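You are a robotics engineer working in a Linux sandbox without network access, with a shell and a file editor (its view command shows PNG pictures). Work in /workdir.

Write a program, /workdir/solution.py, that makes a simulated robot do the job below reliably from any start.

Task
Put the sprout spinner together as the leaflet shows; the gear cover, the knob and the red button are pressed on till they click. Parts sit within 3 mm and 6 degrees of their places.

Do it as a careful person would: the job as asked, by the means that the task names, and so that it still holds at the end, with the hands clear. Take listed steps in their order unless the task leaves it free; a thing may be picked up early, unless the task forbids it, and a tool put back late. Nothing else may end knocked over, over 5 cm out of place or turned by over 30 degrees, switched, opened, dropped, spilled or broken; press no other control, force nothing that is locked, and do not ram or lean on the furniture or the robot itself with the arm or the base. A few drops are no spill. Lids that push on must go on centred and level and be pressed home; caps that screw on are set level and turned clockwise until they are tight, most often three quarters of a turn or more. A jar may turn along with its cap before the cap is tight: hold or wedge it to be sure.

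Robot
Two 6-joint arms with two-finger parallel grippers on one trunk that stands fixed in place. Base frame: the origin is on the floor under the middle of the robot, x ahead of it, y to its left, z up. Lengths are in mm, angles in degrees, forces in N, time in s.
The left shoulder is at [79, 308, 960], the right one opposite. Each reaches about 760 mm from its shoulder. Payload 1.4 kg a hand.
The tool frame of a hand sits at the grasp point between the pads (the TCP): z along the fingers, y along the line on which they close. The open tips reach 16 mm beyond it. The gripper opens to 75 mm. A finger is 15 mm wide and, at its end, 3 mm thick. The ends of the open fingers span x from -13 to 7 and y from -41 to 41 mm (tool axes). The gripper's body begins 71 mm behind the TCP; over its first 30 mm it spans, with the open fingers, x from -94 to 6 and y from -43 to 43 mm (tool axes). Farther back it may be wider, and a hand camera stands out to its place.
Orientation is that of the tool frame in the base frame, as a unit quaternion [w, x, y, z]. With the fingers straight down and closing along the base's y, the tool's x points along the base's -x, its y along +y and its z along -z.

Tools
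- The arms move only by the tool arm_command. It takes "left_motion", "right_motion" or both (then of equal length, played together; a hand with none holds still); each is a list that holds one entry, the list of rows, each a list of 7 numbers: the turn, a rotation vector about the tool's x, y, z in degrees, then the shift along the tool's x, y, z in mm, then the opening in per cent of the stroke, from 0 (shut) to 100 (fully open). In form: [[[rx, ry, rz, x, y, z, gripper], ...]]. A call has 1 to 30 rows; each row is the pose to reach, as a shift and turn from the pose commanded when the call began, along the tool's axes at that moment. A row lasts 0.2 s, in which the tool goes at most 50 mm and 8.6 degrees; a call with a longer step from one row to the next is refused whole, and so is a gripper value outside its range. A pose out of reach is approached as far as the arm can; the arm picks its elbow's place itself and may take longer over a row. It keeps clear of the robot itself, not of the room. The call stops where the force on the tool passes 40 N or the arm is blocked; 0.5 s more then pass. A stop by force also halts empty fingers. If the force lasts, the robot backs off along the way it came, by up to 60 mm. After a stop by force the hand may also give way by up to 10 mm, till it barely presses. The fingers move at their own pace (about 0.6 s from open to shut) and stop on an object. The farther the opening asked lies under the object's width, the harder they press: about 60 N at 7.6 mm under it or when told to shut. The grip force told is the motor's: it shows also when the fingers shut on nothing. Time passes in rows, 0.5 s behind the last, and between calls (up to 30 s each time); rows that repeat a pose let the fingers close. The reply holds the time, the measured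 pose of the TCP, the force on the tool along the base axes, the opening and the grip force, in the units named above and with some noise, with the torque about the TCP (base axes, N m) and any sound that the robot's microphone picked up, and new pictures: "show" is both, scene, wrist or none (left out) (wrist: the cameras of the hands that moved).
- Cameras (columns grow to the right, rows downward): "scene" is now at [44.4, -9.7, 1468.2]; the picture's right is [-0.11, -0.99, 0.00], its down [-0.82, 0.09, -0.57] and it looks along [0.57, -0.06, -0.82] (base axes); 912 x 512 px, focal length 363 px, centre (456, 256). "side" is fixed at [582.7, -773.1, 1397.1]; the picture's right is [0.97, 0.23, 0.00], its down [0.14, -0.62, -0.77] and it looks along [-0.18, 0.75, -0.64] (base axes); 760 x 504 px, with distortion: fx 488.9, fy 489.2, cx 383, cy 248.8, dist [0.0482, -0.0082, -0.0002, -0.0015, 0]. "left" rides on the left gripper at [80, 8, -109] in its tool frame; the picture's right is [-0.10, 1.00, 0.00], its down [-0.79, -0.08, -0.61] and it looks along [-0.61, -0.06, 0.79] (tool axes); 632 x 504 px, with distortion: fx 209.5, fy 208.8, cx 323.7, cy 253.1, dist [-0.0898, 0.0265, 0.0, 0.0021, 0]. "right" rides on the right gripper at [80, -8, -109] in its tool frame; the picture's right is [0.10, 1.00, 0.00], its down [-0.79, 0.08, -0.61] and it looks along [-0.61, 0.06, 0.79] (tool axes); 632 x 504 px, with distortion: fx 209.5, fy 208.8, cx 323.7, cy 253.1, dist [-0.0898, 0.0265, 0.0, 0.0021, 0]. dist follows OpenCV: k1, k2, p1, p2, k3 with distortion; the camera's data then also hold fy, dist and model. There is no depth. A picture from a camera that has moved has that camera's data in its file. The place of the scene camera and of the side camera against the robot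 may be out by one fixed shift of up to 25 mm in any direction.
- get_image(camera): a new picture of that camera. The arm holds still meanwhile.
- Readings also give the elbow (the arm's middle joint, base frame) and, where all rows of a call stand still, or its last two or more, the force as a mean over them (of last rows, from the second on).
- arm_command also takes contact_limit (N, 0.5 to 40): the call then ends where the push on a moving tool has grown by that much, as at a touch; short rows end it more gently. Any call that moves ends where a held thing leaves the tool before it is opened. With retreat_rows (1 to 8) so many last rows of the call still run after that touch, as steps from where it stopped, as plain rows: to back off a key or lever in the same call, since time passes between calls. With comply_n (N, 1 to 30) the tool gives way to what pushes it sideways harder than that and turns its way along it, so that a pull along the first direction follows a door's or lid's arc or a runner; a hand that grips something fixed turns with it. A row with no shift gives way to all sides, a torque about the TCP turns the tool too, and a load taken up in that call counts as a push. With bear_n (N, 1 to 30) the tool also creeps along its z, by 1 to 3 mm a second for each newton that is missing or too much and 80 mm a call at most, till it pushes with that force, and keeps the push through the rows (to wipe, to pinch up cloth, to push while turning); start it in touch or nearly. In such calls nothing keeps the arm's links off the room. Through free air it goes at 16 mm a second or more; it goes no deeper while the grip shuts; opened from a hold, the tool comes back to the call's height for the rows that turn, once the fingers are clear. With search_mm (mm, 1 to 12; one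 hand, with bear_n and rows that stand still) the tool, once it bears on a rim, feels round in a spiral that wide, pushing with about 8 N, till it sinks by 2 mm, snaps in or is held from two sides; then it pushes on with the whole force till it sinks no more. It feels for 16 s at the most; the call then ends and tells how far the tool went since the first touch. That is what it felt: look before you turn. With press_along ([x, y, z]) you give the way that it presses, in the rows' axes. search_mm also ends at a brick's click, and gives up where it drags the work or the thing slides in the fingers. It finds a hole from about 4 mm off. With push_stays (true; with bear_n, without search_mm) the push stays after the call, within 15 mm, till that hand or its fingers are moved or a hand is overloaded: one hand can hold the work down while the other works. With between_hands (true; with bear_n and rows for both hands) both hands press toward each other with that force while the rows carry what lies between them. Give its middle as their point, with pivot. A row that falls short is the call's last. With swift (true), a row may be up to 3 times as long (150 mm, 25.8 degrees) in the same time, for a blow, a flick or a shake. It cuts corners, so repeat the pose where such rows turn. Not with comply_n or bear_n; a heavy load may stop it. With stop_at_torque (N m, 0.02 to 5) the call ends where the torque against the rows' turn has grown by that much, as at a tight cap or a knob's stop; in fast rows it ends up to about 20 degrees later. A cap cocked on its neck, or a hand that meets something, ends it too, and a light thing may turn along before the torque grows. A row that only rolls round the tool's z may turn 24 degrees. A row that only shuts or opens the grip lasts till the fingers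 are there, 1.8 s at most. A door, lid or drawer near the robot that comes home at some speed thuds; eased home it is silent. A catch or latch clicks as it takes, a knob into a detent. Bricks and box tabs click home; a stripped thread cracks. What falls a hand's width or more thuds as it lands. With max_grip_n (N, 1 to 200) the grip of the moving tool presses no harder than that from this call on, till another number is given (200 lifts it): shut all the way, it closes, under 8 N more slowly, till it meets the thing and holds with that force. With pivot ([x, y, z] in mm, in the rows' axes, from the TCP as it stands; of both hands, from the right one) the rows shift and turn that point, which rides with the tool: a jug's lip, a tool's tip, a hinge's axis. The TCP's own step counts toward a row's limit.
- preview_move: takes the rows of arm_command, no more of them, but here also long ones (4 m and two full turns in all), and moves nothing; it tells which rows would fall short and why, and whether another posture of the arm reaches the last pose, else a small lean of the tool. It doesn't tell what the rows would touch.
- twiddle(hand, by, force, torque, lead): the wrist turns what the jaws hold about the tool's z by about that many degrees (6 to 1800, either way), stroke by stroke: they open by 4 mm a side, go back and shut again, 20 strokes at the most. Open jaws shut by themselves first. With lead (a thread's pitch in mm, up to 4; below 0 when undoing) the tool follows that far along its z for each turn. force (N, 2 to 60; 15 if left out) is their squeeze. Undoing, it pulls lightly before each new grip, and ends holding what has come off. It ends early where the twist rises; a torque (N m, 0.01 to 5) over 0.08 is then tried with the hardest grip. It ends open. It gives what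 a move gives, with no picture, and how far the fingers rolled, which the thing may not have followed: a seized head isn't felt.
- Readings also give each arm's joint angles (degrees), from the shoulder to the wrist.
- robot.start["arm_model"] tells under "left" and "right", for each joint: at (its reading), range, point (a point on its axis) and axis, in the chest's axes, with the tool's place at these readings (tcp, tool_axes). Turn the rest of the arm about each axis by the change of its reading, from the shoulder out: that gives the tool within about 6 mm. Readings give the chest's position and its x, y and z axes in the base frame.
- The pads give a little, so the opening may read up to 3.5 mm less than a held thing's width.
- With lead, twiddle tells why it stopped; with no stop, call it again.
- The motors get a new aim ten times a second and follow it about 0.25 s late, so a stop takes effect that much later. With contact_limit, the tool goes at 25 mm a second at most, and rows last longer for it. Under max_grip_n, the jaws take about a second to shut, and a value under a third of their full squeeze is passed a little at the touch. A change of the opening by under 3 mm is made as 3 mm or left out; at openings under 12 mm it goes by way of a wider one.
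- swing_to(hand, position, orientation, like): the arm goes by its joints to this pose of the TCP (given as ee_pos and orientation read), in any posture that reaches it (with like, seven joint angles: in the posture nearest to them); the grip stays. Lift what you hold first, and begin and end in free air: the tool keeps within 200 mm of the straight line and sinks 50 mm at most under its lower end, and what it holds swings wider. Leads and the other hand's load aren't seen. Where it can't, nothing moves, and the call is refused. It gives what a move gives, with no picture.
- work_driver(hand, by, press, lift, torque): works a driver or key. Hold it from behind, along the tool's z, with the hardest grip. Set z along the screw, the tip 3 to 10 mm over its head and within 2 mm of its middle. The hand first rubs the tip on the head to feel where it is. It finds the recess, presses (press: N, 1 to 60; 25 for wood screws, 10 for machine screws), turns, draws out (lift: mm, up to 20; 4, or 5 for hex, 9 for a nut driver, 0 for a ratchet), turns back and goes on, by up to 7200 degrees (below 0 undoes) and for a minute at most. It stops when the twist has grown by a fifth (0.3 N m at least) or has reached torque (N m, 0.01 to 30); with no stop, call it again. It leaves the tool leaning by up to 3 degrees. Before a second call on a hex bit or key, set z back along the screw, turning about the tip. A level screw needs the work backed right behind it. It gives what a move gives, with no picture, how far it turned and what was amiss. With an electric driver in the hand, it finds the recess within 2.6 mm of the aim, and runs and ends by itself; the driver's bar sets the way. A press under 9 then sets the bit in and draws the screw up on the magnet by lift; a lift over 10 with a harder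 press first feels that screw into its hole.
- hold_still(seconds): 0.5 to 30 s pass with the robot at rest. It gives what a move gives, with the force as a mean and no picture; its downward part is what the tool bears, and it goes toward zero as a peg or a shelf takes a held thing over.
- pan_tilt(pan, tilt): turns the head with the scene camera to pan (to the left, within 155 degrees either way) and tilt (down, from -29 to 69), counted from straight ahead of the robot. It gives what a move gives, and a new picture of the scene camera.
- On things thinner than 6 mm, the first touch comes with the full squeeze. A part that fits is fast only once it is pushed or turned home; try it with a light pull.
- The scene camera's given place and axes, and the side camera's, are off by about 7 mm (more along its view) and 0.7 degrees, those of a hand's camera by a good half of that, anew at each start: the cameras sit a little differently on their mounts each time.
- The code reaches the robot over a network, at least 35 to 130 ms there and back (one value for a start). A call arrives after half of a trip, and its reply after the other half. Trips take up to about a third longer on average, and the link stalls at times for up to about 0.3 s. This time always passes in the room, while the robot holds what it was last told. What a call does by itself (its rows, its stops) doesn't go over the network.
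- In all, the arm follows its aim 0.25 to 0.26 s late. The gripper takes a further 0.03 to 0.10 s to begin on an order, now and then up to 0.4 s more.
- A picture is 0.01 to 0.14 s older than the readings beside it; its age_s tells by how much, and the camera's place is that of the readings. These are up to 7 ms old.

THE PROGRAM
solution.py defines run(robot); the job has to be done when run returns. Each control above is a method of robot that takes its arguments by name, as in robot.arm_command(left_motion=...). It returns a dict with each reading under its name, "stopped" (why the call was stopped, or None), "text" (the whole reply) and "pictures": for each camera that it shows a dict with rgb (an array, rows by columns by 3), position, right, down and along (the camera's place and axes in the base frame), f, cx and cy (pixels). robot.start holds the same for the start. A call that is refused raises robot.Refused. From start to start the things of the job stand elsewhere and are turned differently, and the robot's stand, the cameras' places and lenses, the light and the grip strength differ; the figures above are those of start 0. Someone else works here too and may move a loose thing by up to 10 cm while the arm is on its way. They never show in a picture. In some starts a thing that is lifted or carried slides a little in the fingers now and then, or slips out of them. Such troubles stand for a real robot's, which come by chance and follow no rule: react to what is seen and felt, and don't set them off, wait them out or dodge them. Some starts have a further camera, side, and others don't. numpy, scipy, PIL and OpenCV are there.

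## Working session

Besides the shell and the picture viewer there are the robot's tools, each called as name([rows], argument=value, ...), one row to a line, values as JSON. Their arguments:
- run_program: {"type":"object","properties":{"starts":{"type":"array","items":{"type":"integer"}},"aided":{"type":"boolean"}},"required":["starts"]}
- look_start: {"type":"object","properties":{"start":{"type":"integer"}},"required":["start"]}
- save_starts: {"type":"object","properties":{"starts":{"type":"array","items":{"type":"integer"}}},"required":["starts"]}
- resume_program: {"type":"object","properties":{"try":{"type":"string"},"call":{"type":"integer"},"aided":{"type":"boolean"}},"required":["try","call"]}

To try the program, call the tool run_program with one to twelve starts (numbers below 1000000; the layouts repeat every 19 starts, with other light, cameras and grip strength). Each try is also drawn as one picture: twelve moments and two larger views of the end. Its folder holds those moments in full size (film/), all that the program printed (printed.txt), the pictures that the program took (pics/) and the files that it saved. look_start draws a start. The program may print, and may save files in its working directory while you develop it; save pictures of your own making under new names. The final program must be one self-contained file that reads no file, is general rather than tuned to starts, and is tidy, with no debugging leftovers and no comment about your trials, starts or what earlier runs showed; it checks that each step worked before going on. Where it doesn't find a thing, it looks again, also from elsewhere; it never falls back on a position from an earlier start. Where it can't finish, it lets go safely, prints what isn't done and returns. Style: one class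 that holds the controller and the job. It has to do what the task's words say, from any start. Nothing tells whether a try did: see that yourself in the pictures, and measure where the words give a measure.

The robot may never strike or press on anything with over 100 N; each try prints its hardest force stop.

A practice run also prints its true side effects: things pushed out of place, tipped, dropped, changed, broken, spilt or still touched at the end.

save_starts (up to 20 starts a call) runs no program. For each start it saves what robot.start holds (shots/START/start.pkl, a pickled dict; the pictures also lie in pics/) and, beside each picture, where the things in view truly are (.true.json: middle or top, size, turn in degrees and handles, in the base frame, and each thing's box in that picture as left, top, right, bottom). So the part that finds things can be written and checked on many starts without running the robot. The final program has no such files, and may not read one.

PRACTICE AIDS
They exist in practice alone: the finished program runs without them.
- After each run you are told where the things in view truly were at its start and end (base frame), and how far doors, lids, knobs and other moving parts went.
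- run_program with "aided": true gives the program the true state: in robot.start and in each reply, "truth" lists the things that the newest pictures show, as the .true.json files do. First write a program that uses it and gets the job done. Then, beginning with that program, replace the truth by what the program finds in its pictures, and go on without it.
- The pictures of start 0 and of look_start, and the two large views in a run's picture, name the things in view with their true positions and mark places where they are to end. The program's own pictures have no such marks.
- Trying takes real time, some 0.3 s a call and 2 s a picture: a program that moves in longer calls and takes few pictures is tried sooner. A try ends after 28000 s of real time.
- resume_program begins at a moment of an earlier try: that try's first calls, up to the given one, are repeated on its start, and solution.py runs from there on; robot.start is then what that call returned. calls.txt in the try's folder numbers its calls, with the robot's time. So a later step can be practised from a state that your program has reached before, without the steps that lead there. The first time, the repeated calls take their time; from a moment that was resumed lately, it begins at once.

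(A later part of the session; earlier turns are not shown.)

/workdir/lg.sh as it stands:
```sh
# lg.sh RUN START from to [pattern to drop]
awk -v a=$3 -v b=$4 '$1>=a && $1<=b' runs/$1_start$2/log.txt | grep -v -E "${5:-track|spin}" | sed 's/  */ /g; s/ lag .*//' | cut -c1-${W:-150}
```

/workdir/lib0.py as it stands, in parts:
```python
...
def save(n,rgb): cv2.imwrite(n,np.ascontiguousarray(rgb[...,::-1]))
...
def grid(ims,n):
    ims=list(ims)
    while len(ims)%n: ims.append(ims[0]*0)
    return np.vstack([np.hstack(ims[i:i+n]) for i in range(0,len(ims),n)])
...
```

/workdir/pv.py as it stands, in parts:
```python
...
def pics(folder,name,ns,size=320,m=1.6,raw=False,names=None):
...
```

run_program(starts=[0,4,6,8,10,11,13,15,17], aided=true)

```text
start 0: the program ran to its end; ended at 1645 s after 657 calls; force stops 0; side effects: none; picture: runs/027_start0/film.png
truly, at the start (base frame, mm): spinner bowl middle [589.0, -30.0, 799.0], turned 6.0 degrees; spinner basket middle [644.0, 160.0, 783.0], turned -90.0 degrees; drive plate middle [564.0, 300.0, 765.0], turned -90.0 degrees; spinner lid middle [620.0, -340.0, 763.0], turned 81.0 degrees; small gear middle [445.0, -163.0, 766.0], turned 157.0 degrees; large gear middle [479.0, -242.0, 771.0], turned -70.0 degrees; spinner crank middle [451.0, -334.0, 767.0], turned 52.0 degrees; gear cover middle [451.0, 188.0, 763.0], turned 103.0 degrees; crank knob middle [471.0, -428.0, 769.0], turned -27.0 degrees; brake button middle [470.0, 308.0, 763.0], turned -70.0 degrees; door lever middle [289.0, 622.0, 1021.0], turned to -0.0 degrees (shut 0.0, open 40.0); door middle [0.0, 622.0, 999.0], turned to 0.0 degrees (shut 0.0, open 100.0); spinner board middle [574.0, -30.0, 755.0], turned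 -90.0 degrees
truly, at the end (base frame, mm): spinner bowl middle [484.0, 0.0, 799.0], turned -13.0 degrees; spinner basket middle [483.0, 0.0, 790.0], turned -173.0 degrees; drive plate middle [483.0, 0.0, 820.0], turned 167.0 degrees; spinner lid middle [484.0, 0.0, 839.0], turned -13.0 degrees; small gear middle [484.0, 0.0, 833.0], turned 167.0 degrees; large gear middle [516.0, -8.0, 851.0], turned -15.0 degrees; spinner crank middle [494.0, -3.0, 866.0], turned 166.0 degrees; gear cover middle [505.0, -5.0, 844.0], turned -13.0 degrees; crank knob middle [471.0, 3.0, 876.0], turned 94.0 degrees; brake button middle [438.0, 11.0, 844.0], turned -38.0 degrees; door lever middle [289.0, 622.0, 1021.0], turned to -0.0 degrees (shut 0.0, open 40.0)
truly, parts that move: door lever turns from 0 (shut) to 40 (open) degrees: -0 at the start, -0 to -0 on the way, -0 at the end; door turns from 0 (shut) to 100 (open) degrees: 0 at the start, 0 to 0 on the way, 0 at the end
103 the left arm was stopped: stopped in row 5 (left hand): the held thing left the tool; the commanded pose is now the measured one
159 the right arm was stopped: stopped in row 8 (right hand): the held thing left the tool; the commanded pose is now the measured one
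DROP small gear [ -38. -164.   98.]
249 dropped
403 the right arm was stopped: stopped in row 11 (right hand): the held thing left the tool; the commanded pose is now the measured one
DROP knob [  45. -125.  103.]
490 dropped
513 the knob is not in the hand as it should be
544 the knob is not in the hand as it should be
DROP button [-16. 309.  79.]
612 dropped
placed 9 calls 657

start 4: the program ran to its end; ended at 1038 s after 373 calls; force stops 0; side effects: none; picture: runs/027_start4/film.png
truly, at the start (base frame, mm): spinner bowl middle [598.0, -35.0, 799.0], turned -24.0 degrees; spinner basket middle [651.0, 200.0, 783.0], turned -82.0 degrees; drive plate middle [562.0, 367.0, 765.0], turned 3.0 degrees; spinner lid middle [629.0, -265.0, 763.0], turned -90.0 degrees; small gear middle [449.0, 38.0, 766.0], turned 133.0 degrees; large gear middle [454.0, -276.0, 771.0], turned -62.0 degrees; spinner crank middle [444.0, -429.0, 767.0], turned 175.0 degrees; gear cover middle [497.0, 137.0, 763.0], turned -164.0 degrees; crank knob middle [555.0, -396.0, 769.0], turned 20.0 degrees; brake button middle [498.0, 261.0, 763.0], turned 8.0 degrees; door lever middle [289.0, 622.0, 1021.0], turned to -0.0 degrees (shut 0.0, open 40.0); door middle [0.0, 622.0, 999.0], turned to 0.0 degrees (shut 0.0, open 100.0); spinner board middle [574.0, -30.0, 755.0], turned -90.0 degrees
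truly, at the end (base frame, mm): spinner bowl middle [497.0, 15.0, 799.0], turned -27.0 degrees; spinner basket middle [497.0, 15.0, 790.0], turned -170.0 degrees; drive plate middle [497.0, 15.0, 820.0], turned -119.0 degrees; spinner lid middle [496.0, 16.0, 839.0], turned -27.0 degrees; small gear middle [497.0, 16.0, 833.0], turned 151.0 degrees; large gear middle [525.0, 1.0, 851.0], turned -27.0 degrees; spinner crank middle [476.0, -31.0, 850.0], turned 149.0 degrees; gear cover middle [516.0, 6.0, 844.0], turned -27.0 degrees; crank knob middle [555.0, -396.0, 769.0], turned 20.0 degrees; brake button middle [498.0, 261.0, 763.0], turned 8.0 degrees; spinner board middle [574.0, -30.0, 755.0], turned -90.0 degrees; door lever middle [289.0, 622.0, 1021.0], turned to -0.0 degrees (shut 0.0, open 40.0); spinner leaflet middle [847.0, -12.0, 873.0], turned -90.0 degrees; sprouter leaflet middle [621.0, 69.0, 529.0], turned -90.0 degrees
truly, parts that move: door lever turns from 0 (shut) to 40 (open) degrees: -0 at the start, -0 to -0 on the way, -0 at the end; door turns from 0 (shut) to 100 (open) degrees: 0 at the start, 0 to 0 on the way, 0 at the end
DROP small gear [-1. -3. 95.]
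228 dropped
DROP crank [ 28. -17. 129.]
357 dropped
367 no way to take the crank
370 no way to take the crank
373 no way to take the crank
placed 6 calls 373

start 6: the program ran to its end; ended at 1087 s after 412 calls; force stops 0; side effects: none; picture: runs/027_start6/film.png
truly, at the start (base frame, mm): spinner bowl middle [574.0, -30.0, 799.0], turned -90.0 degrees; spinner basket middle [608.0, 153.0, 783.0], turned 95.0 degrees; drive plate middle [544.0, 394.0, 760.0], turned 56.0 degrees; spinner lid middle [579.0, -265.0, 763.0], turned -90.0 degrees; small gear middle [419.0, 98.0, 766.0], turned -156.0 degrees; large gear middle [439.0, -230.0, 771.0], turned -90.0 degrees; spinner crank middle [439.0, -321.0, 767.0], turned -90.0 degrees; gear cover middle [442.0, -75.0, 763.0], turned -6.0 degrees; crank knob middle [508.0, -417.0, 769.0], turned 138.0 degrees; brake button middle [654.0, 254.0, 763.0], turned 5.0 degrees; door lever middle [239.0, 622.0, 1021.0], turned to -0.0 degrees (shut 0.0, open 40.0); door middle [-50.0, 622.0, 999.0], turned to 0.0 degrees (shut 0.0, open 100.0); checked napkin middle [570.0, -542.0, 761.0], its own corners [[577.0, -497.0, 741.0], [467.0, -520.0, 742.0], [595.0, -550.0, 780.0], [659.0, -596.0, 741.0]], 27% lying open
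truly, at the end (base frame, mm): spinner bowl middle [443.0, -11.0, 799.0], turned -32.0 degrees; spinner basket middle [443.0, -11.0, 790.0], turned 23.0 degrees; drive plate middle [444.0, -11.0, 820.0], turned -12.0 degrees; spinner lid middle [444.0, -11.0, 839.0], turned -32.0 degrees; small gear middle [444.0, -11.0, 833.0], turned -19.0 degrees; large gear middle [471.0, -28.0, 851.0], turned -36.0 degrees; spinner crank middle [454.0, -15.0, 866.0], turned 144.0 degrees; gear cover middle [462.0, -23.0, 844.0], turned -32.0 degrees; crank knob middle [432.0, -70.0, 850.0], turned 120.0 degrees; brake button middle [654.0, 254.0, 763.0], turned 5.0 degrees; spinner leaflet middle [789.0, -30.0, 873.0], turned -90.0 degrees; spinner board middle [524.0, -30.0, 755.0], turned -90.0 degrees; door lever middle [239.0, 622.0, 1021.0], turned to -0.0 degrees (shut 0.0, open 40.0); sprouter leaflet middle [571.0, 69.0, 529.0], turned -90.0 degrees
truly, parts that move: door lever turns from 0 (shut) to 40 (open) degrees: -0 at the start, -0 to -0 on the way, -0 at the end; door turns from 0 (shut) to 100 (open) degrees: 0 at the start, 0 to 0 on the way, 0 at the end
DROP small gear [ -1.   0. 110.]
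195 dropped
DROP large gear [  30. -109.  106.]
259 dropped
DROP knob [ -8.   6. 134.]
396 dropped
406 no way to take the knob
409 no way to take the knob
412 no way to take the knob
placed 7 calls 412

start 8: the program ran to its end; ended at 889 s after 325 calls; force stops 0; side effects: none; picture: runs/027_start8/film.png
truly, at the start (base frame, mm): spinner bowl middle [624.0, 20.0, 799.0], turned -90.0 degrees; spinner basket middle [644.0, 210.0, 783.0], turned -90.0 degrees; drive plate middle [517.0, 399.0, 765.0], turned -132.0 degrees; spinner lid middle [627.0, -236.0, 763.0], turned 179.0 degrees; small gear middle [478.0, -51.0, 766.0], turned -109.0 degrees; large gear middle [446.0, -389.0, 767.0], turned 111.0 degrees; spinner crank middle [489.0, -271.0, 767.0], turned -90.0 degrees; gear cover middle [483.0, 120.0, 763.0], turned 110.0 degrees; crank knob middle [564.0, -342.0, 769.0], turned -113.0 degrees; brake button middle [678.0, 335.0, 763.0], turned -136.0 degrees; door lever middle [289.0, 672.0, 1021.0], turned to -0.0 degrees (shut 0.0, open 40.0); door middle [0.0, 672.0, 999.0], turned to 0.0 degrees (shut 0.0, open 100.0); spinner board middle [574.0, 20.0, 755.0], turned -90.0 degrees
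truly, at the end (base frame, mm): spinner bowl middle [484.0, 0.0, 799.0], turned -45.0 degrees; spinner basket middle [484.0, -1.0, 790.0], turned -172.0 degrees; drive plate middle [483.0, -1.0, 820.0], turned 135.0 degrees; spinner lid middle [484.0, -1.0, 839.0], turned -45.0 degrees; small gear middle [483.0, -1.0, 833.0], turned 43.0 degrees; large gear middle [499.0, -27.0, 859.0], turned -123.0 degrees; spinner crank middle [489.0, -271.0, 767.0], turned -90.0 degrees; gear cover middle [477.0, 214.0, 763.0], turned 165.0 degrees; crank knob middle [564.0, -342.0, 769.0], turned -113.0 degrees; brake button middle [678.0, 335.0, 763.0], turned -136.0 degrees; spinner board middle [574.0, 20.0, 755.0], turned -90.0 degrees; door lever middle [289.0, 672.0, 1021.0], turned to -0.0 degrees (shut 0.0, open 40.0); spinner leaflet middle [839.0, 20.0, 873.0], turned -90.0 degrees
truly, parts that move: door lever turns from 0 (shut) to 40 (open) degrees: -0 at the start, -0 to -0 on the way, -0 at the end; door turns from 0 (shut) to 100 (open) degrees: 0 at the start, 0 to 0 on the way, 0 at the end
DROP small gear [ 2. -3. 94.]
229 dropped
245 the small gear is no longer where it was
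251 no way to take the small gear
259 the small gear is no longer where it was
DROP large gear [ 22. -25. 105.]
325 dropped
placed 4 calls 325

start 10: the program ran to its end; ended at 1246 s after 477 calls; force stops 0; side effects: none; picture: runs/027_start10/film.png
truly, at the start (base frame, mm): spinner bowl middle [572.0, 27.0, 799.0], turned -80.0 degrees; spinner basket middle [644.0, 210.0, 783.0], turned -90.0 degrees; drive plate middle [475.0, 343.0, 765.0], turned 13.0 degrees; spinner lid middle [629.0, -215.0, 763.0], turned -90.0 degrees; small gear middle [447.0, -100.0, 766.0], turned -14.0 degrees; large gear middle [486.0, -250.0, 771.0], turned -60.0 degrees; spinner crank middle [556.0, -356.0, 767.0], turned -9.0 degrees; gear cover middle [470.0, 206.0, 763.0], turned 85.0 degrees; crank knob middle [464.0, -371.0, 769.0], turned -2.0 degrees; brake button middle [660.0, 387.0, 763.0], turned 44.0 degrees; door lever middle [289.0, 672.0, 1021.0], turned to -0.0 degrees (shut 0.0, open 40.0); door middle [0.0, 672.0, 999.0], turned to 0.0 degrees (shut 0.0, open 100.0); checked napkin middle [620.0, -492.0, 761.0], its own corners [[627.0, -447.0, 741.0], [517.0, -470.0, 742.0], [645.0, -500.0, 780.0], [709.0, -546.0, 741.0]], 27% lying open
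truly, at the end (base frame, mm): spinner bowl middle [483.0, 17.0, 799.0], turned -30.0 degrees; spinner basket middle [483.0, 17.0, 790.0], turned 155.0 degrees; drive plate middle [484.0, 17.0, 820.0], turned -119.0 degrees; spinner lid middle [484.0, 17.0, 839.0], turned -30.0 degrees; small gear middle [484.0, 17.0, 833.0], turned -31.0 degrees; large gear middle [512.0, 1.0, 851.0], turned -30.0 degrees; spinner crank middle [493.0, 12.0, 866.0], turned 150.0 degrees; gear cover middle [503.0, 6.0, 844.0], turned -30.0 degrees; crank knob middle [549.0, -78.0, 767.0], turned -70.0 degrees; brake button middle [660.0, 387.0, 763.0], turned 44.0 degrees; spinner board middle [574.0, 20.0, 755.0], turned -90.0 degrees; spinner leaflet middle [848.0, 10.0, 873.0], turned -90.0 degrees; door lever middle [289.0, 672.0, 1021.0], turned to -0.0 degrees (shut 0.0, open 40.0); sprouter leaflet middle [621.0, 119.0, 529.0], turned -90.0 degrees
truly, parts that move: door lever turns from 0 (shut) to 40 (open) degrees: -0 at the start, -0 to -0 on the way, -0 at the end; door turns from 0 (shut) to 100 (open) degrees: 0 at the start, 0 to 0 on the way, 0 at the end
DROP small gear [ -36. -116.  104.]
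195 dropped
DROP gear cover [ 10. 147. 126.]
316 dropped
DROP knob [ 30. -82. 111.]
458 dropped
471 no way to take the knob
474 no way to take the knob
477 no way to take the knob
placed 7 calls 477

start 11: the program ran to its end; ended at 1454 s after 549 calls; force stops 0; side effects: none; picture: runs/027_start11/film.png
truly, at the start (base frame, mm): spinner bowl middle [624.0, 20.0, 799.0], turned -90.0 degrees; spinner basket middle [602.0, 205.0, 783.0], turned 10.0 degrees; drive plate middle [527.0, 386.0, 765.0], turned -49.0 degrees; spinner lid middle [629.0, -215.0, 763.0], turned -90.0 degrees; small gear middle [459.0, -20.0, 766.0], turned -116.0 degrees; large gear middle [508.0, -182.0, 771.0], turned -134.0 degrees; spinner crank middle [477.0, -243.0, 767.0], turned -5.0 degrees; gear cover middle [467.0, 86.0, 763.0], turned -18.0 degrees; crank knob middle [461.0, -414.0, 753.0], turned -58.0 degrees; brake button middle [657.0, 331.0, 763.0], turned 45.0 degrees; door lever middle [289.0, 672.0, 1021.0], turned to -0.0 degrees (shut 0.0, open 40.0); door middle [0.0, 672.0, 999.0], turned to 0.0 degrees (shut 0.0, open 100.0); spinner board middle [574.0, 20.0, 755.0], turned -90.0 degrees
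truly, at the end (base frame, mm): spinner bowl middle [495.0, -1.0, 799.0], turned -30.0 degrees; spinner basket middle [495.0, -1.0, 790.0], turned -51.0 degrees; drive plate middle [495.0, -1.0, 820.0], turned -115.0 degrees; spinner lid middle [496.0, -1.0, 839.0], turned -30.0 degrees; small gear middle [495.0, -1.0, 833.0], turned 61.0 degrees; large gear middle [524.0, -17.0, 851.0], turned -122.0 degrees; spinner crank middle [505.0, -6.0, 866.0], turned 148.0 degrees; gear cover middle [515.0, -12.0, 844.0], turned -29.0 degrees; crank knob middle [485.0, 7.0, 876.0], turned 60.0 degrees; brake button middle [656.0, 331.0, 763.0], turned 46.0 degrees; spinner board middle [574.0, 20.0, 755.0], turned -90.0 degrees; spinner leaflet middle [844.0, 6.0, 873.0], turned -92.0 degrees; checked napkin middle [620.0, -492.0, 761.0], its own corners [[627.0, -447.0, 741.0], [517.0, -470.0, 742.0], [645.0, -500.0, 780.0], [709.0, -546.0, 741.0]], 27% lying open; sprouter leaflet middle [621.0, 119.0, 529.0], turned -90.0 degrees
truly, parts that move: door lever turns from 0 (shut) to 40 (open) degrees: -0 at the start, -0 to -0 on the way, -0 at the end; door turns from 0 (shut) to 100 (open) degrees: 0 at the start, 0 to 0 on the way, 0 at the end
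47 the small gear is no longer where it was
DROP crank [ 27. -19. 130.]
384 dropped
390 no way to take the crank
DROP knob [  38. -232.   63.]
489 dropped
DROP button [163. 333.  92.]
549 dropped
placed 8 calls 549

start 13: the program ran to its end; ended at 1302 s after 517 calls; force stops 0; side effects: none; picture: runs/027_start13/film.png
truly, at the start (base frame, mm): spinner bowl middle [624.0, 20.0, 799.0], turned -90.0 degrees; spinner basket middle [644.0, 210.0, 783.0], turned -90.0 degrees; drive plate middle [531.0, 406.0, 765.0], turned -7.0 degrees; spinner lid middle [629.0, -215.0, 763.0], turned -90.0 degrees; small gear middle [439.0, -398.0, 750.0], turned -149.0 degrees; large gear middle [457.0, -185.0, 771.0], turned 19.0 degrees; spinner crank middle [472.0, -272.0, 767.0], turned 25.0 degrees; gear cover middle [478.0, -36.0, 763.0], turned -14.0 degrees; crank knob middle [531.0, -347.0, 769.0], turned 51.0 degrees; brake button middle [695.0, 308.0, 763.0], turned 82.0 degrees; door lever middle [289.0, 672.0, 1021.0], turned to -0.0 degrees (shut 0.0, open 40.0); door middle [0.0, 672.0, 999.0], turned to 0.0 degrees (shut 0.0, open 100.0)
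truly, at the end (base frame, mm): spinner bowl middle [482.0, -13.0, 799.0], turned -45.0 degrees; spinner basket middle [483.0, -13.0, 790.0], turned -166.0 degrees; drive plate middle [483.0, -13.0, 820.0], turned -47.0 degrees; spinner lid middle [482.0, -13.0, 839.0], turned -45.0 degrees; small gear middle [482.0, -13.0, 833.0], turned -42.0 degrees; large gear middle [504.0, -36.0, 851.0], turned -133.0 degrees; spinner crank middle [488.0, -21.0, 866.0], turned 136.0 degrees; gear cover middle [497.0, -28.0, 844.0], turned -45.0 degrees; crank knob middle [471.0, -4.0, 876.0], turned -66.0 degrees; brake button middle [448.0, 20.0, 844.0], turned 58.0 degrees; door lever middle [289.0, 672.0, 1021.0], turned to -0.0 degrees (shut 0.0, open 40.0); checked napkin middle [620.0, -492.0, 761.0], its own corners [[627.0, -447.0, 741.0], [517.0, -470.0, 742.0], [645.0, -500.0, 780.0], [709.0, -546.0, 741.0]], 27% lying open
truly, parts that move: door lever turns from 0 (shut) to 40 (open) degrees: -0 at the start, -0 to -0 on the way, -0 at the end; door turns from 0 (shut) to 100 (open) degrees: 0 at the start, 0 to 0 on the way, 0 at the end
DROP large gear [ 21. -72. 109.]
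230 dropped
249 the large gear cannot get to its place in this grip
DROP crank [  20. -174.   94.]
364 dropped
DROP knob [  56. -171.   99.]
445 dropped
placed 9 calls 517

start 15: the program ran to its end; ended at 3123 s after 1276 calls; force stops 0; side effects: none; picture: runs/027_start15/film.png
truly, at the start (base frame, mm): spinner bowl middle [524.0, 20.0, 799.0], turned -90.0 degrees; spinner basket middle [544.0, 210.0, 783.0], turned -90.0 degrees; drive plate middle [470.0, 435.0, 762.0], turned 97.0 degrees; spinner lid middle [521.0, -273.0, 763.0], turned 99.0 degrees; small gear middle [352.0, 136.0, 766.0], turned -46.0 degrees; large gear middle [383.0, -439.0, 755.0], turned -94.0 degrees; spinner crank middle [389.0, -271.0, 767.0], turned -90.0 degrees; gear cover middle [379.0, 33.0, 763.0], turned -142.0 degrees; crank knob middle [365.0, -359.0, 769.0], turned 134.0 degrees; brake button middle [362.0, 330.0, 763.0], turned 55.0 degrees; door lever middle [189.0, 672.0, 1021.0], turned to -0.0 degrees (shut 0.0, open 40.0); spinner board middle [474.0, 20.0, 755.0], turned -90.0 degrees; door middle [-100.0, 672.0, 999.0], turned to 0.0 degrees (shut 0.0, open 100.0)
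truly, at the end (base frame, mm): spinner bowl middle [453.0, -15.0, 799.0], turned -59.0 degrees; spinner basket middle [454.0, -15.0, 790.0], turned 62.0 degrees; drive plate middle [454.0, -15.0, 820.0], turned -47.0 degrees; spinner lid middle [454.0, -15.0, 839.0], turned -59.0 degrees; small gear middle [454.0, -15.0, 833.0], turned 43.0 degrees; large gear middle [470.0, -43.0, 851.0], turned -60.0 degrees; spinner crank middle [475.0, -29.0, 860.0], turned -152.0 degrees; gear cover middle [465.0, -34.0, 844.0], turned -59.0 degrees; crank knob middle [448.0, 162.0, 769.0], turned -126.0 degrees; brake button middle [363.0, 329.0, 763.0], turned 55.0 degrees; door lever middle [189.0, 672.0, 1021.0], turned to -0.0 degrees (shut 0.0, open 40.0); checked napkin middle [526.0, -495.0, 758.0], its own corners [[516.0, -434.0, 741.0], [414.0, -462.0, 742.0], [537.0, -498.0, 771.0], [609.0, -546.0, 741.0]], 28% lying open
truly, parts that move: door lever turns from 0 (shut) to 40 (open) degrees: -0 at the start, -0 to -0 on the way, -0 at the end; door turns from 0 (shut) to 100 (open) degrees: 0 at the start, 0 to 0 on the way, 0 at the end
108 the left arm was stopped: stopped in row 11 (left hand): the held thing left the tool; the commanded pose is now the measured one
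DROP gear cover [ 13.   6. 127.]
291 dropped
DROP knob [ -2.   1. 138.]
390 dropped
502 the knob does not go onto its seat
591 the knob does not go onto its seat
680 the knob does not go onto its seat
768 the knob does not go onto its seat
845 the knob does not go onto its seat
937 the knob does not go onto its seat
1018 the knob does not go onto its seat
1095 the knob does not go onto its seat
1184 the knob does not go onto its seat
1261 the knob does not go onto its seat
1276 not done: the knob is not on its seat
1276 not done: the button is not on its seat
placed 7 calls 1276

start 17: the program ran to its end; ended at 1358 s after 527 calls; force stops 0; side effects: none; picture: runs/027_start17/film.png
truly, at the start (base frame, mm): spinner bowl middle [624.0, 20.0, 799.0], turned -90.0 degrees; spinner basket middle [644.0, 210.0, 783.0], turned -90.0 degrees; drive plate middle [494.0, 429.0, 763.0], turned -178.0 degrees; spinner lid middle [629.0, -215.0, 763.0], turned -90.0 degrees; small gear middle [484.0, -78.0, 766.0], turned 155.0 degrees; large gear middle [484.0, -230.0, 771.0], turned 9.0 degrees; spinner crank middle [516.0, -411.0, 749.0], turned -11.0 degrees; gear cover middle [474.0, 128.0, 763.0], turned -145.0 degrees; crank knob middle [521.0, -314.0, 769.0], turned 9.0 degrees; brake button middle [658.0, 378.0, 763.0], turned -22.0 degrees; door lever middle [289.0, 672.0, 1021.0], turned to -0.0 degrees (shut 0.0, open 40.0); door middle [0.0, 672.0, 999.0], turned to 0.0 degrees (shut 0.0, open 100.0); checked napkin middle [620.0, -492.0, 761.0], its own corners [[627.0, -447.0, 741.0], [517.0, -470.0, 742.0], [645.0, -500.0, 780.0], [709.0, -546.0, 741.0]], 27% lying open
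truly, at the end (base frame, mm): spinner bowl middle [482.0, 2.0, 799.0], turned -45.0 degrees; spinner basket middle [482.0, 1.0, 790.0], turned -177.0 degrees; drive plate middle [483.0, 1.0, 820.0], turned 133.0 degrees; spinner lid middle [482.0, 1.0, 839.0], turned -45.0 degrees; small gear middle [482.0, 1.0, 833.0], turned 44.0 degrees; large gear middle [505.0, -21.0, 851.0], turned 44.0 degrees; spinner crank middle [490.0, -5.0, 866.0], turned 134.0 degrees; gear cover middle [498.0, -14.0, 844.0], turned -45.0 degrees; crank knob middle [473.0, 12.0, 876.0], turned -43.0 degrees; brake button middle [449.0, 34.0, 844.0], turned -37.0 degrees; door lever middle [289.0, 672.0, 1021.0], turned to -0.0 degrees (shut 0.0, open 40.0); checked napkin middle [620.0, -491.0, 758.0], its own corners [[629.0, -446.0, 749.0], [519.0, -471.0, 742.0], [644.0, -499.0, 778.0], [710.0, -546.0, 741.0]], 27% lying open
truly, parts that move: door lever turns from 0 (shut) to 40 (open) degrees: -0 at the start, -0 to -0 on the way, -0 at the end; door turns from 0 (shut) to 100 (open) degrees: 0 at the start, 0 to 0 on the way, 0 at the end
19 the gear cover is no longer where it was
20 the gear cover has been moved
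DROP small gear [ 3. -4. 96.]
221 dropped
DROP large gear [ 23. -26. 111.]
276 dropped
DROP knob [  39. -251.   81.]
456 dropped
placed 9 calls 527
```

```bash
cd /workdir; cat src/h_planning.py
```

```text
    # ------------------------------------------------------------ planning

    def distances(self, X, without=(), near=None):
        """How far points in the room are from the table and its ends, the leaflet behind it and all known things."""
        Y = apply(inv(self.at("board")), X)
        beyond = np.maximum(abs(Y[..., :2]) - BOARD[:2], 0)
        room = np.where(beyond.any(-1), np.hypot(norm(beyond), np.maximum(Y[..., 2], 0)), Y[..., 2])
        room = np.minimum.reduce([room, Y[..., 2] + BOARD[2], 240 + np.maximum(Y[..., 2], 0) / 4 - Y[..., 0]])
        if "table ends" not in without:
            room = np.minimum(room, 590 - abs(Y[..., 1]))
        bodies = [(self.parts[name].field, self.at(name)) for name in self.known if name not in without]
        for field, T in bodies + [(self.ring_field, self.at("board"))]:
            middle = apply(T, (field.low + field.high) / 2)
            if near is None or norm((middle - near)[:2]) > 20:
                close = (abs(X - middle) < abs(T[:3, :3]) @ (field.high - field.low) / 2).all(-1)
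                room[close] = np.minimum(room[close], value_at(field, apply(inv(T), X[close])))
        return room

    def clearance(self, cloud, poses, without):
        """For each tool pose, the least room beyond what the points of a cloud need."""
        least = [np.zeros(0)]
        for first in range(0, len(poses), 100):
            T = poses[first:first + 100]
            X = cloud[:, :3] @ T[:, :3, :3].transpose(0, 2, 1) + T[:, None, :3, 3]
            least.append((self.distances(X, without) - cloud[:, 3]).min(1))
        return np.concatenate(least)

    def room(self, side, poses, *openings, load=True, without=()):
        """The clearance of the hand and what it holds at each tool pose. A large part that is astray may stand anywhere."""
        cloud, held = hand_cloud(*openings), self.arms[side].held
        if held and load:
            points = apply(self.at(held, side), self.parts[held].cloud)
            cloud = np.vstack([cloud, np.c_[points, np.zeros(len(points))]])
        room = self.clearance(cloud, poses, (held, *without))
        for name in LARGE - self.known if load else ():
            lowest = poses[:, 2, 3] + (poses[:, 2, :3] @ cloud[:, :3].T).min(1)
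            room = np.minimum(room, lowest - self.at("board")[2, 3] - self.parts[name].shape.high[2])
        return room

    def holds(self, name):
        """The grips on a part in which the hand stays clear of the part itself, and nothing stops the fingers early."""
        part = self.parts[name]

        def clear(hold):
            wide, narrow = clouds[hold["opening"]], clouds[max(hold["width"], 12) + 4]
            return ((value_at(part.field, apply(hold["tool"], wide[:, :3])) - wide[:, 3]).min() > 0.9
                    and value_at(part.field, apply(hold["tool"], narrow[:, :3])).min() > 0)

        if not hasattr(part, "sifted"):
            clouds = {width: hand_cloud(width) for width in {*part.holds["opening"], *np.maximum(part.holds["width"], 12) + 4}}
            part.sifted, part.holds = True, part.holds[[clear(hold) for hold in part.holds]]
        return part.holds

    def reach_cost(self, side, poses):
        """The cost of tool poses by the arm's ease and the tool's slant; inf where it can't go straight down to them."""
        left = np.minimum(*(slack(self.arms[side], self.joints(side, raised(poses, h)), 8) for h in (0, 40)))
        slant = np.arccos(np.clip(-poses[..., 2, 2], -1, 1)) / DEG
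        return np.where(left > 1, (np.maximum(14 - left, 0) / 7) ** 2 + ((slant - 15) / 20) ** 2, np.inf)

    def room_cost(self, poses, name, *openings):
        """The cost of tool poses by how narrow or blind they are; inf where the hand would touch something on its way down."""
        cloud = hand_cloud(*openings)
        low, high = (self.clearance(cloud, raised(poses, h), (name,)) for h in (0, 14))
        for h in range(26, 90, 12):
            some = (low > 0.4) & (high > 3) & (poses[:, 2, 3] + h < self.at("board")[2, 3] + 115)
            high[some] = np.minimum(high[some], self.clearance(cloud, raised(poses[some], h), (name,)))
        cost = (np.maximum(2 - low, 0) / 1.5) ** 2 + (np.maximum(9 - high, 0) / 4) ** 2
        return np.where((low > 0.4) & (high > 3), cost + 3 * (self.clearance(SIGHT, poses, (name,)) < 0), np.inf)

    def takes(self, side, name):
        """The grips that a hand can make on a part as it lies, with their costs; those like one tried there cost more."""
        holds, T = self.holds(name).copy(), self.at(name)
        tools = T @ holds["tool"]
        holds["cost"] += self.reach_cost(side, tools)
        for tool in self.arms[side].tried.get(name, ()):
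            holds["cost"] += 3 * ((tools[:, :3, :3] * tool[:3, :3]).sum((1, 2)) > 2.8) * (norm(tools[:, :3, 3] - tool[:3, 3]) < 25)
        for opening in set(holds["opening"]):
            some = np.isfinite(holds["cost"]) & (holds["opening"] == opening)
            holds["cost"][some] += self.room_cost(tools[some], name, opening, holds["width"][some].min(initial=75))
        return holds[np.isfinite(holds["cost"])]

    def best_pair(self, side, name, holds, goals, costs):
        """The cheapest of these grips with one of these poses of the part to end in, or None."""
        goals = np.broadcast_to(goals, (len(holds), np.shape(costs)[-1], 4, 4))
        total, best = holds["cost"][:, None] + costs, None
        i, j = np.nonzero(np.isfinite(total))
        ends = goals[i, j] @ holds["tool"][i]
        total = total[i, j] + self.reach_cost(side, ends)
        order = np.argsort(total)[:min(np.isfinite(total).sum(), 3000)]
        for first in range(0, len(order), 60):
            some = order[first:first + 60]
            if best and total[some[0]] > best.cost:
                break
            for width in set(holds["width"][i[some]]):
                alike = some[holds["width"][i[some]] == width]
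                cost = total[alike] + self.room_cost(ends[alike], name, width + 8, width)
                k = alike[cost.argmin()]
                if cost.min() < (best.cost if best else np.inf):
                    best = Record(cost=cost.min(), side=side, hold=holds[i[k]], goal=goals[i[k], j[k]])
        return best

    def plan(self, name, goals, firm=True):
        """The cheapest way to take a part as it lies and set it at one of the goals, (pose in the room, cost)."""
        poses, costs = map(np.array, zip(*goals))
        takes = {side: self.takes(side, name) for side in SIDES}
        return cheapest(self.best_pair(side, name, holds[holds["firm"] >= firm], poses, costs) for side, holds in takes.items())

    def seats(self, name):
        """The poses in the room at which a part sits right, each with a cost for differing from the leaflet."""
        place = SEATS[name]
        T = self.at(place.on) @ place.T
        if name == "plate":
            spins = [(spin, 4.0 * (spin % 90 > 0)) for spin in range(0, 360, 15)]
        elif name == "lid":
            spins = [(spin, 7 * (1 - np.cos((heading(T[:, 0]) + spin + 20) * DEG))) for spin in (0, 180)]
        elif name == "small gear":
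            T[:2, 3] = self.at("plate")[:2, 3]
            spins = [(heading(self.at("plate", "lid")[:, 0]) + spin, 0.0) for spin in range(0, 360, 90)]
        elif name == "large gear":
            meshing = LARGE_PITCH * (np.arange(22) - heading(self.at("small gear", "lid")[:, 0]) / SMALL_PITCH)
            spins = [(spin, (wrap(spin, 90) / 4) ** 2) for spin in meshing]
        elif name == "crank":
            off = 180 - heading(self.at("large gear", "lid")[:, 0])
            spins = [(spin, (abs(wrap(off - spin)) - abs(wrap(off, 90))) / 3) for spin in range(0, 360, 90)]
        else:
            spins = [(spin, 0.0) for spin in range(0, 360, 360 if self.parts[name].symmetry else 15)]
        return [(T @ pose(rz(spin)), cost) for spin, cost in spins]

    def cover_cost(self, bowls):
        """How hard it is to set the gear cover, which has the fewest grips, on bowls at these poses."""
        tools = SEATS["lid"].T @ SEATS["gear cover"].T @ self.holds("gear cover")["tool"]
        sides = [self.side_for(self.at("gear cover")[:3, 3])] if "gear cover" in self.known else SIDES
        costs = [[self.reach_cost(side, bowls[..., None, :, :] @ pose(rz(spin)) @ tools).min(-1) for side in sides]
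                 for spin in (0, 180)]
        return np.minimum(np.min(costs, 1).max(0), 30)

    def boxed_in(self, name, bowl):
        """Whether a part would be hard to take once the spinner stands at this pose of its bowl."""
        node = self.nodes["bowl"]
        was, node.value = node.value, inv(self.at("board")) @ raised(bowl, 25)
        easiest = min(self.takes(side, name)["cost"].min(initial=np.inf) for side in SIDES)
        node.value = was
        return easiest > 4

    def free_spots(self, name, border, without=()):
        """Places on the board, in the room's frame, and the margin that a part has at each however it is turned."""
        x, y = np.meshgrid(np.arange(border - BOARD[0], BOARD[0] - border, 12), np.arange(border - BOARD[1], BOARD[1] - border, 12))
        spots, part = apply(self.at("board"), np.c_[x.ravel(), y.ravel(), 0 * x.ravel()]), self.parts[name]
        radius = 68 if name == "bowl" else norm(part.cloud[:, :2] - part.centre[:2]).max()
        room = norm(spots - apply(self.at("board"), RING.at)) - 14
        for other in self.known - {name, *without}:
            cloud = apply(self.at(other), self.parts[other].cloud[::3])
            room = np.minimum(room, norm(spots[:, None, :2] - cloud[:, :2]).min(1))
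        return spots, room - radius

    def spare_spots(self, name, avoid=None):
        """Some places where a part can be left for a while, with costs for being far, narrow or close to the bowl's place."""
        part, chosen = self.parts[name], []
        spots, margin = self.free_spots(name, 60 if part.radius > 60 else 40)
        cost = norm((spots - self.at(name)[:3, 3])[:, :2]) / 250 + np.interp(margin, (-100, 4, 8, 18, 50), (900, 30, 3, 1, 0))
        cost += np.maximum(self.arm_distances(spots).min(0) - 440, 0) / 60
        for place in [self.at("bowl")[:3, 3]] * ("bowl" in self.known - {name}) + [avoid] * (avoid is not None):
            cost += np.interp(norm((spots - place)[:, :2]) - part.radius, (0, 85, 110, 160), (900, 30, 1.5, 0))
        for k in np.argsort(cost):
            if not chosen or cost[k] < 25 and norm(spots[chosen] - spots[k]).min() > 40 + 4 * cost[k]:
                chosen.append(k)
        return spots[chosen[:30]], cost[chosen[:30]]

    def arm_distances(self, spots):
        return np.array([norm(spots[..., :2] - arm.links[0][:2, 3]) for arm in self.arms.values()])

    def onward_costs(self, side, name, starts, goals):
        """The cost of a hand taking a part from each of these poses to one of the goals."""
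        holds, least = self.holds(name)[self.holds(name)["firm"]], np.full(len(starts), np.inf)
        poses, costs = map(np.array, zip(*goals[:None if self.parts[name].symmetry else 1]))
        ends = poses @ holds["tool"][:, None]
        total = holds["cost"][:, None] + costs + self.reach_cost(side, ends)
        i, j = np.unravel_index(np.argsort(total, axis=None)[:min(np.isfinite(total).sum(), 400)], total.shape)
        total = total[i, j] + self.room_cost(ends[i, j], name, holds["width"].max() + 8)
        tools = starts[:, None] @ holds["tool"][i]
        total = total + self.reach_cost(side, tools)
        for k in np.argsort(total, 1)[:, :6].T:
            some = np.nonzero(total[np.arange(len(k)), k] < least)[0]
            cost = total[some, k[some]] + self.room_cost(tools[some, k[some]], name, holds["opening"].max())
            least[some] = np.minimum(least[some], cost)
        return least

    def plan_detour(self, name, goals, avoid=None):
        """A place and turn on the board for a part, from which one of the goals can be reached."""
        part, (spots, costs) = self.parts[name], self.spare_spots(name, avoid)
        spins = range(0, 360 if part.symmetry else 15, 15)
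        mids = np.array([pose(rz(spin), spot) @ shift(*-part.centre[:2]) for spot in spots for spin in spins])
        costs = np.repeat(costs, len(spins))
        if goals:
            costs += np.minimum(*(self.onward_costs(side, name, mids, goals) for side in SIDES))
        if not part.symmetry:
            mids, costs = (mids[:, None] @ turns(2, np.arange(0, 360, 30) * DEG)).reshape(-1, 4, 4), np.repeat(costs, 12)
        good = np.argsort(costs)[:300]
        return (self.plan(name, list(zip(mids[good], costs[good])), firm=False)
                or cheapest(self.plan_lying(side, name, self.takes(side, name), avoid) for side in SIDES))

    def plan_lying(self, side, name, holds, avoid=None):
        """The cheapest way to leave a part on the board from one of these grips, as nearly upright as the hand can turn it."""
        part, (spots, cost) = self.parts[name], self.spare_spots(name, avoid)
        from_edge = apply(inv(self.at("board")), spots)[:, 0] + BOARD[0]
        cost += abs(norm(spots[:, :2] - self.arms[side].links[0][:2, 3]) - 400) / 90 + np.maximum(75 - from_edge, 0) / 12
        spot, best = spots[cost.argmin()], None
        radial = heading(spot - self.arms[side].links[0][:3, 3])
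        tools = np.array([aimed(spot, radial + yaw, pitch, roll) for yaw in range(-90, 91, 45)
                          for pitch in range(-60, 61, 5) for roll in range(-45, 46, 15)])
        for some in np.array_split(holds[np.argsort(holds["cost"])[:400]], 4):
            goals = tools @ np.linalg.inv(some["tool"])[:, None]
            tilt = np.arccos(np.clip(goals[..., 2, 2], -1, 1)) / DEG
            for T in (goals[i, j] for i, j in np.argwhere(tilt < 8)):
                T[:3, :3] = turn_onto(T[:3, 2], UP) @ T[:3, :3]
            goals[..., :3, 3] = spot - goals[..., :3, :3] @ part.centre
            goals[..., 2, 3] = spot[2] - np.min([goals[..., 2, :3] @ corner for corner in part.hull], 0)
            useful = tilt < max(angle(self.at(name)[:3, 2], UP) - 25, 8) + 180 * bool(self.arms[side].held)
            costs = np.where(useful, (tilt > 8) * (6 + tilt), np.inf)
            best = cheapest([best, self.best_pair(side, name, some, goals, costs)])
        return best
```

```bash
cd /workdir; for a in "4 357 373" "6 396 412" "10 458 477" "11 384 394"; do set -- $a; echo "== $1"; bash lg.sh 027 $1 $2 $3 "track|spin|settle|glide|regain|square" | head -14; done; cat pv.py
```

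```text
== 4
357 grip 0 w 0.0 f 34.6
357 >>> dropped
359 grip 16.0 w 15.9 f 0.1
360 FIT crank
363 IDENT crank 0 0.9s
365 spot crank [517. -44. 770.]
367 IDENT crank 0.48 (478.4 -52.5 845.3 y148.6 t31.1) 5.9s
367 PLAN crank None
367 PLAN crank None
367 LYING crank None
367 LYING crank None
367 >>> no way to take the crank
368 FIT crank
370 IDENT crank 0.46 (478.6 -52.7 845.4 y148.7 t30.9) 6.2s
== 6
396 grip 0 w 0.0 f 38.4
396 TRUE {'name': 'crank knob', 'centre': [432.0, -70.0, 850.0], 'size': [23.0, 23.0, 26.0], 'yaw': 120.0, 'tilt': 120, 'foot_top_z': [830.0, 871.0]}
396 >>> dropped
398 grip 16.0 w 16.0 f 0.0
399 FIT knob
402 IDENT knob 0 0.7s
404 spot knob [695. -12. 768.]
406 IDENT knob 0.2 (709.7 -3.2 739.1 y-20.6 t0.0) 0.7s
406 PLAN knob None
406 PLAN knob None
406 LYING knob None
406 LYING knob None
406 >>> no way to take the knob
407 FIT knob
== 10
458 grip 0 w 0.0 f 43.4
458 TRUE {'name': 'crank knob', 'centre': [549.0, -78.0, 767.0], 'size': [23.0, 23.0, 26.0], 'yaw': -70.0, 'tilt': 90, 'foot_top_z': [751.0, 783.0]}
458 >>> dropped
460 grip 16.0 w 16.0 f 0.1
462 FIT knob
465 IDENT knob 0 0.1s
467 spot knob [538. -78. 771.]
469 IDENT knob 0 0.0s
471 IDENT knob 0.86 (554.0 -73.7 770.4 y-78.0 t93.0) 0.2s
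471 PLAN knob None
471 PLAN knob None
471 LYING knob None
471 LYING knob None
471 >>> no way to take the knob
== 11
384 grip 0 w 0.0 f 40.3
384 >>> dropped
386 grip 16.0 w 16.0 f 0.1
387 FIT crank
390 IDENT crank 0.52 (482.4 -54.4 838.3 y65.8 t127.8) 4.4s
390 PLAN crank None
390 PLAN crank None
390 LYING crank None
390 LYING crank None
390 >>> no way to take the crank
391 FIT crank
393 IDENT crank 0.44 (466.8 -55.2 855.1 y46.9 t149.8) 5.6s
393 PLAN crank None
393 PLAN crank None
"pv.py RUN START name n1 n2 ... : views with overlay around a part (belief just after the call)"
from viz import *
def after(r,n):
    c=[x for x in r.S if x['n']>n]; return c[0] if c else r.S[-1]
def pics(folder,name,ns,size=320,m=1.6,raw=False,names=None):
    r=Run(folder); ims=[]
    for n in ns:
        for sn in [x for x in r.S if x['tag']=='view' and x['n']==n]:
            v=r.view(n,sn['camera']); A=r.A
            for k in ['board']+([name] if name in A.known else []): A.track(v,k)
            T=A.at(name,v.frame); p=A.parts[name]; c=apply(T,p.centre); u=project(v,c); R=int(np.clip(m*p.radius*v.focal[0]/c[2],14,250))
            items=[] if raw else [(edges_of(A,v,k),(255,0,255) if k==name else (0,255,255)) for k in [name]+[k for k in (names or []) if k in A.known]]
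            im=cv2.resize(overlay(v,items,size/(2*R),(int(u[0])-R,int(u[1])-R,int(u[0])+R,int(u[1])+R)),(size,size))
            ims.append(text(im[::-1,::-1] if v.hand else im,'%d %s'%(n,v.side)))
    return ims
if __name__=='__main__':
    a=sys.argv; o=dict(x.split('=') for x in a[4:] if '=' in x)
    ims=pics(f'runs/{a[1]}_start{a[2]}',a[3].replace('_',' '),[int(x) for x in a[4:] if '=' not in x],int(o.get('size',320)),float(o.get('m',1.6)),'raw' in o,o.get('with','').replace('_',' ').split(','))
    save('v/a.png',grid(ims,min(len(ims),int(o.get('c',4)))))
```

```bash
cd /workdir; cat > t60.py <<'E'
from pv import *
ims=[]
for s,name,ns in ((4,'crank',(366,367)),(6,'knob',(401,402,405,406)),(10,'knob',(470,471)),(11,'crank',(389,390)),(15,'crank',(395,396))):
    try: ims+=pics('runs/027_start%d'%s,name if s!=6 else 'lid',ns,300,2.2 if name=='crank' else 1.3 if s==6 else 5,names=[name])
    except Exception as e: print(s,e)
save('v/a.png',grid(ims,4))
E
time python t60.py; bash lg.sh 027 15 390 425 "track|spin|settle|glide|regain|square" | head -40
```

```text
390 grip 0 w 0.0 f 38.6
390 TRUE {'name': 'crank knob', 'centre': [388.0, -32.0, 850.0], 'size': [23.0, 23.0, 26.0], 'yaw': -22.0, 'tilt': 138, 'foot_top_z': [830.0, 871.0]}
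390 >>> dropped
392 grip 16.0 w 16.0 f 0.0
393 FIT knob
396 IDENT knob 0 0.7s
398 spot knob [427. -39. 770.]
400 IDENT knob 0.42 (375.7 -34.5 859.3 y149.3 t130.7) 0.7s
400 PLAN knob None
400 PLAN knob None
400 LYING knob left cost 86.4 pitch 17/55 yaw 17/-19 w 23.0 to (410.7 176.7 765.4 y56.1 t75.0) 0.4s
400 LYING knob right cost 102.0 pitch 18/50 yaw 17/61 w 23.0 to (450.3 -199.0 768.7 y150.8 t90.0) 0.3s
400 TAKE knob
410 descend left -0.3
411 grip 0 w 22.4 f 50.1
412 load knob True [-0.4 0.1 -0.4 0.1 0.1 0.4] w 22.4 (-6.2 70.8 8.1 y24.9 t133.8)
414 load knob True [-0.5 0. -0.4 0.1 0. 0.2] w 22.4 
417 descend left -0.4
418 grip 38.2 w 38.2 f 0.0
419 FIT knob
422 IDENT knob 0.77 (407.9 176.1 766.0 y52.1 t81.8) 0.2s
422 PLAN knob left cost 7.6 pitch 12/70 yaw -11/31 w 23.0 to (432.9 6.2 864.6 y45.8 t6.9) 0.3s
422 TAKE knob
real	0m26.051s
user	0m24.590s
sys	0m1.335s
```

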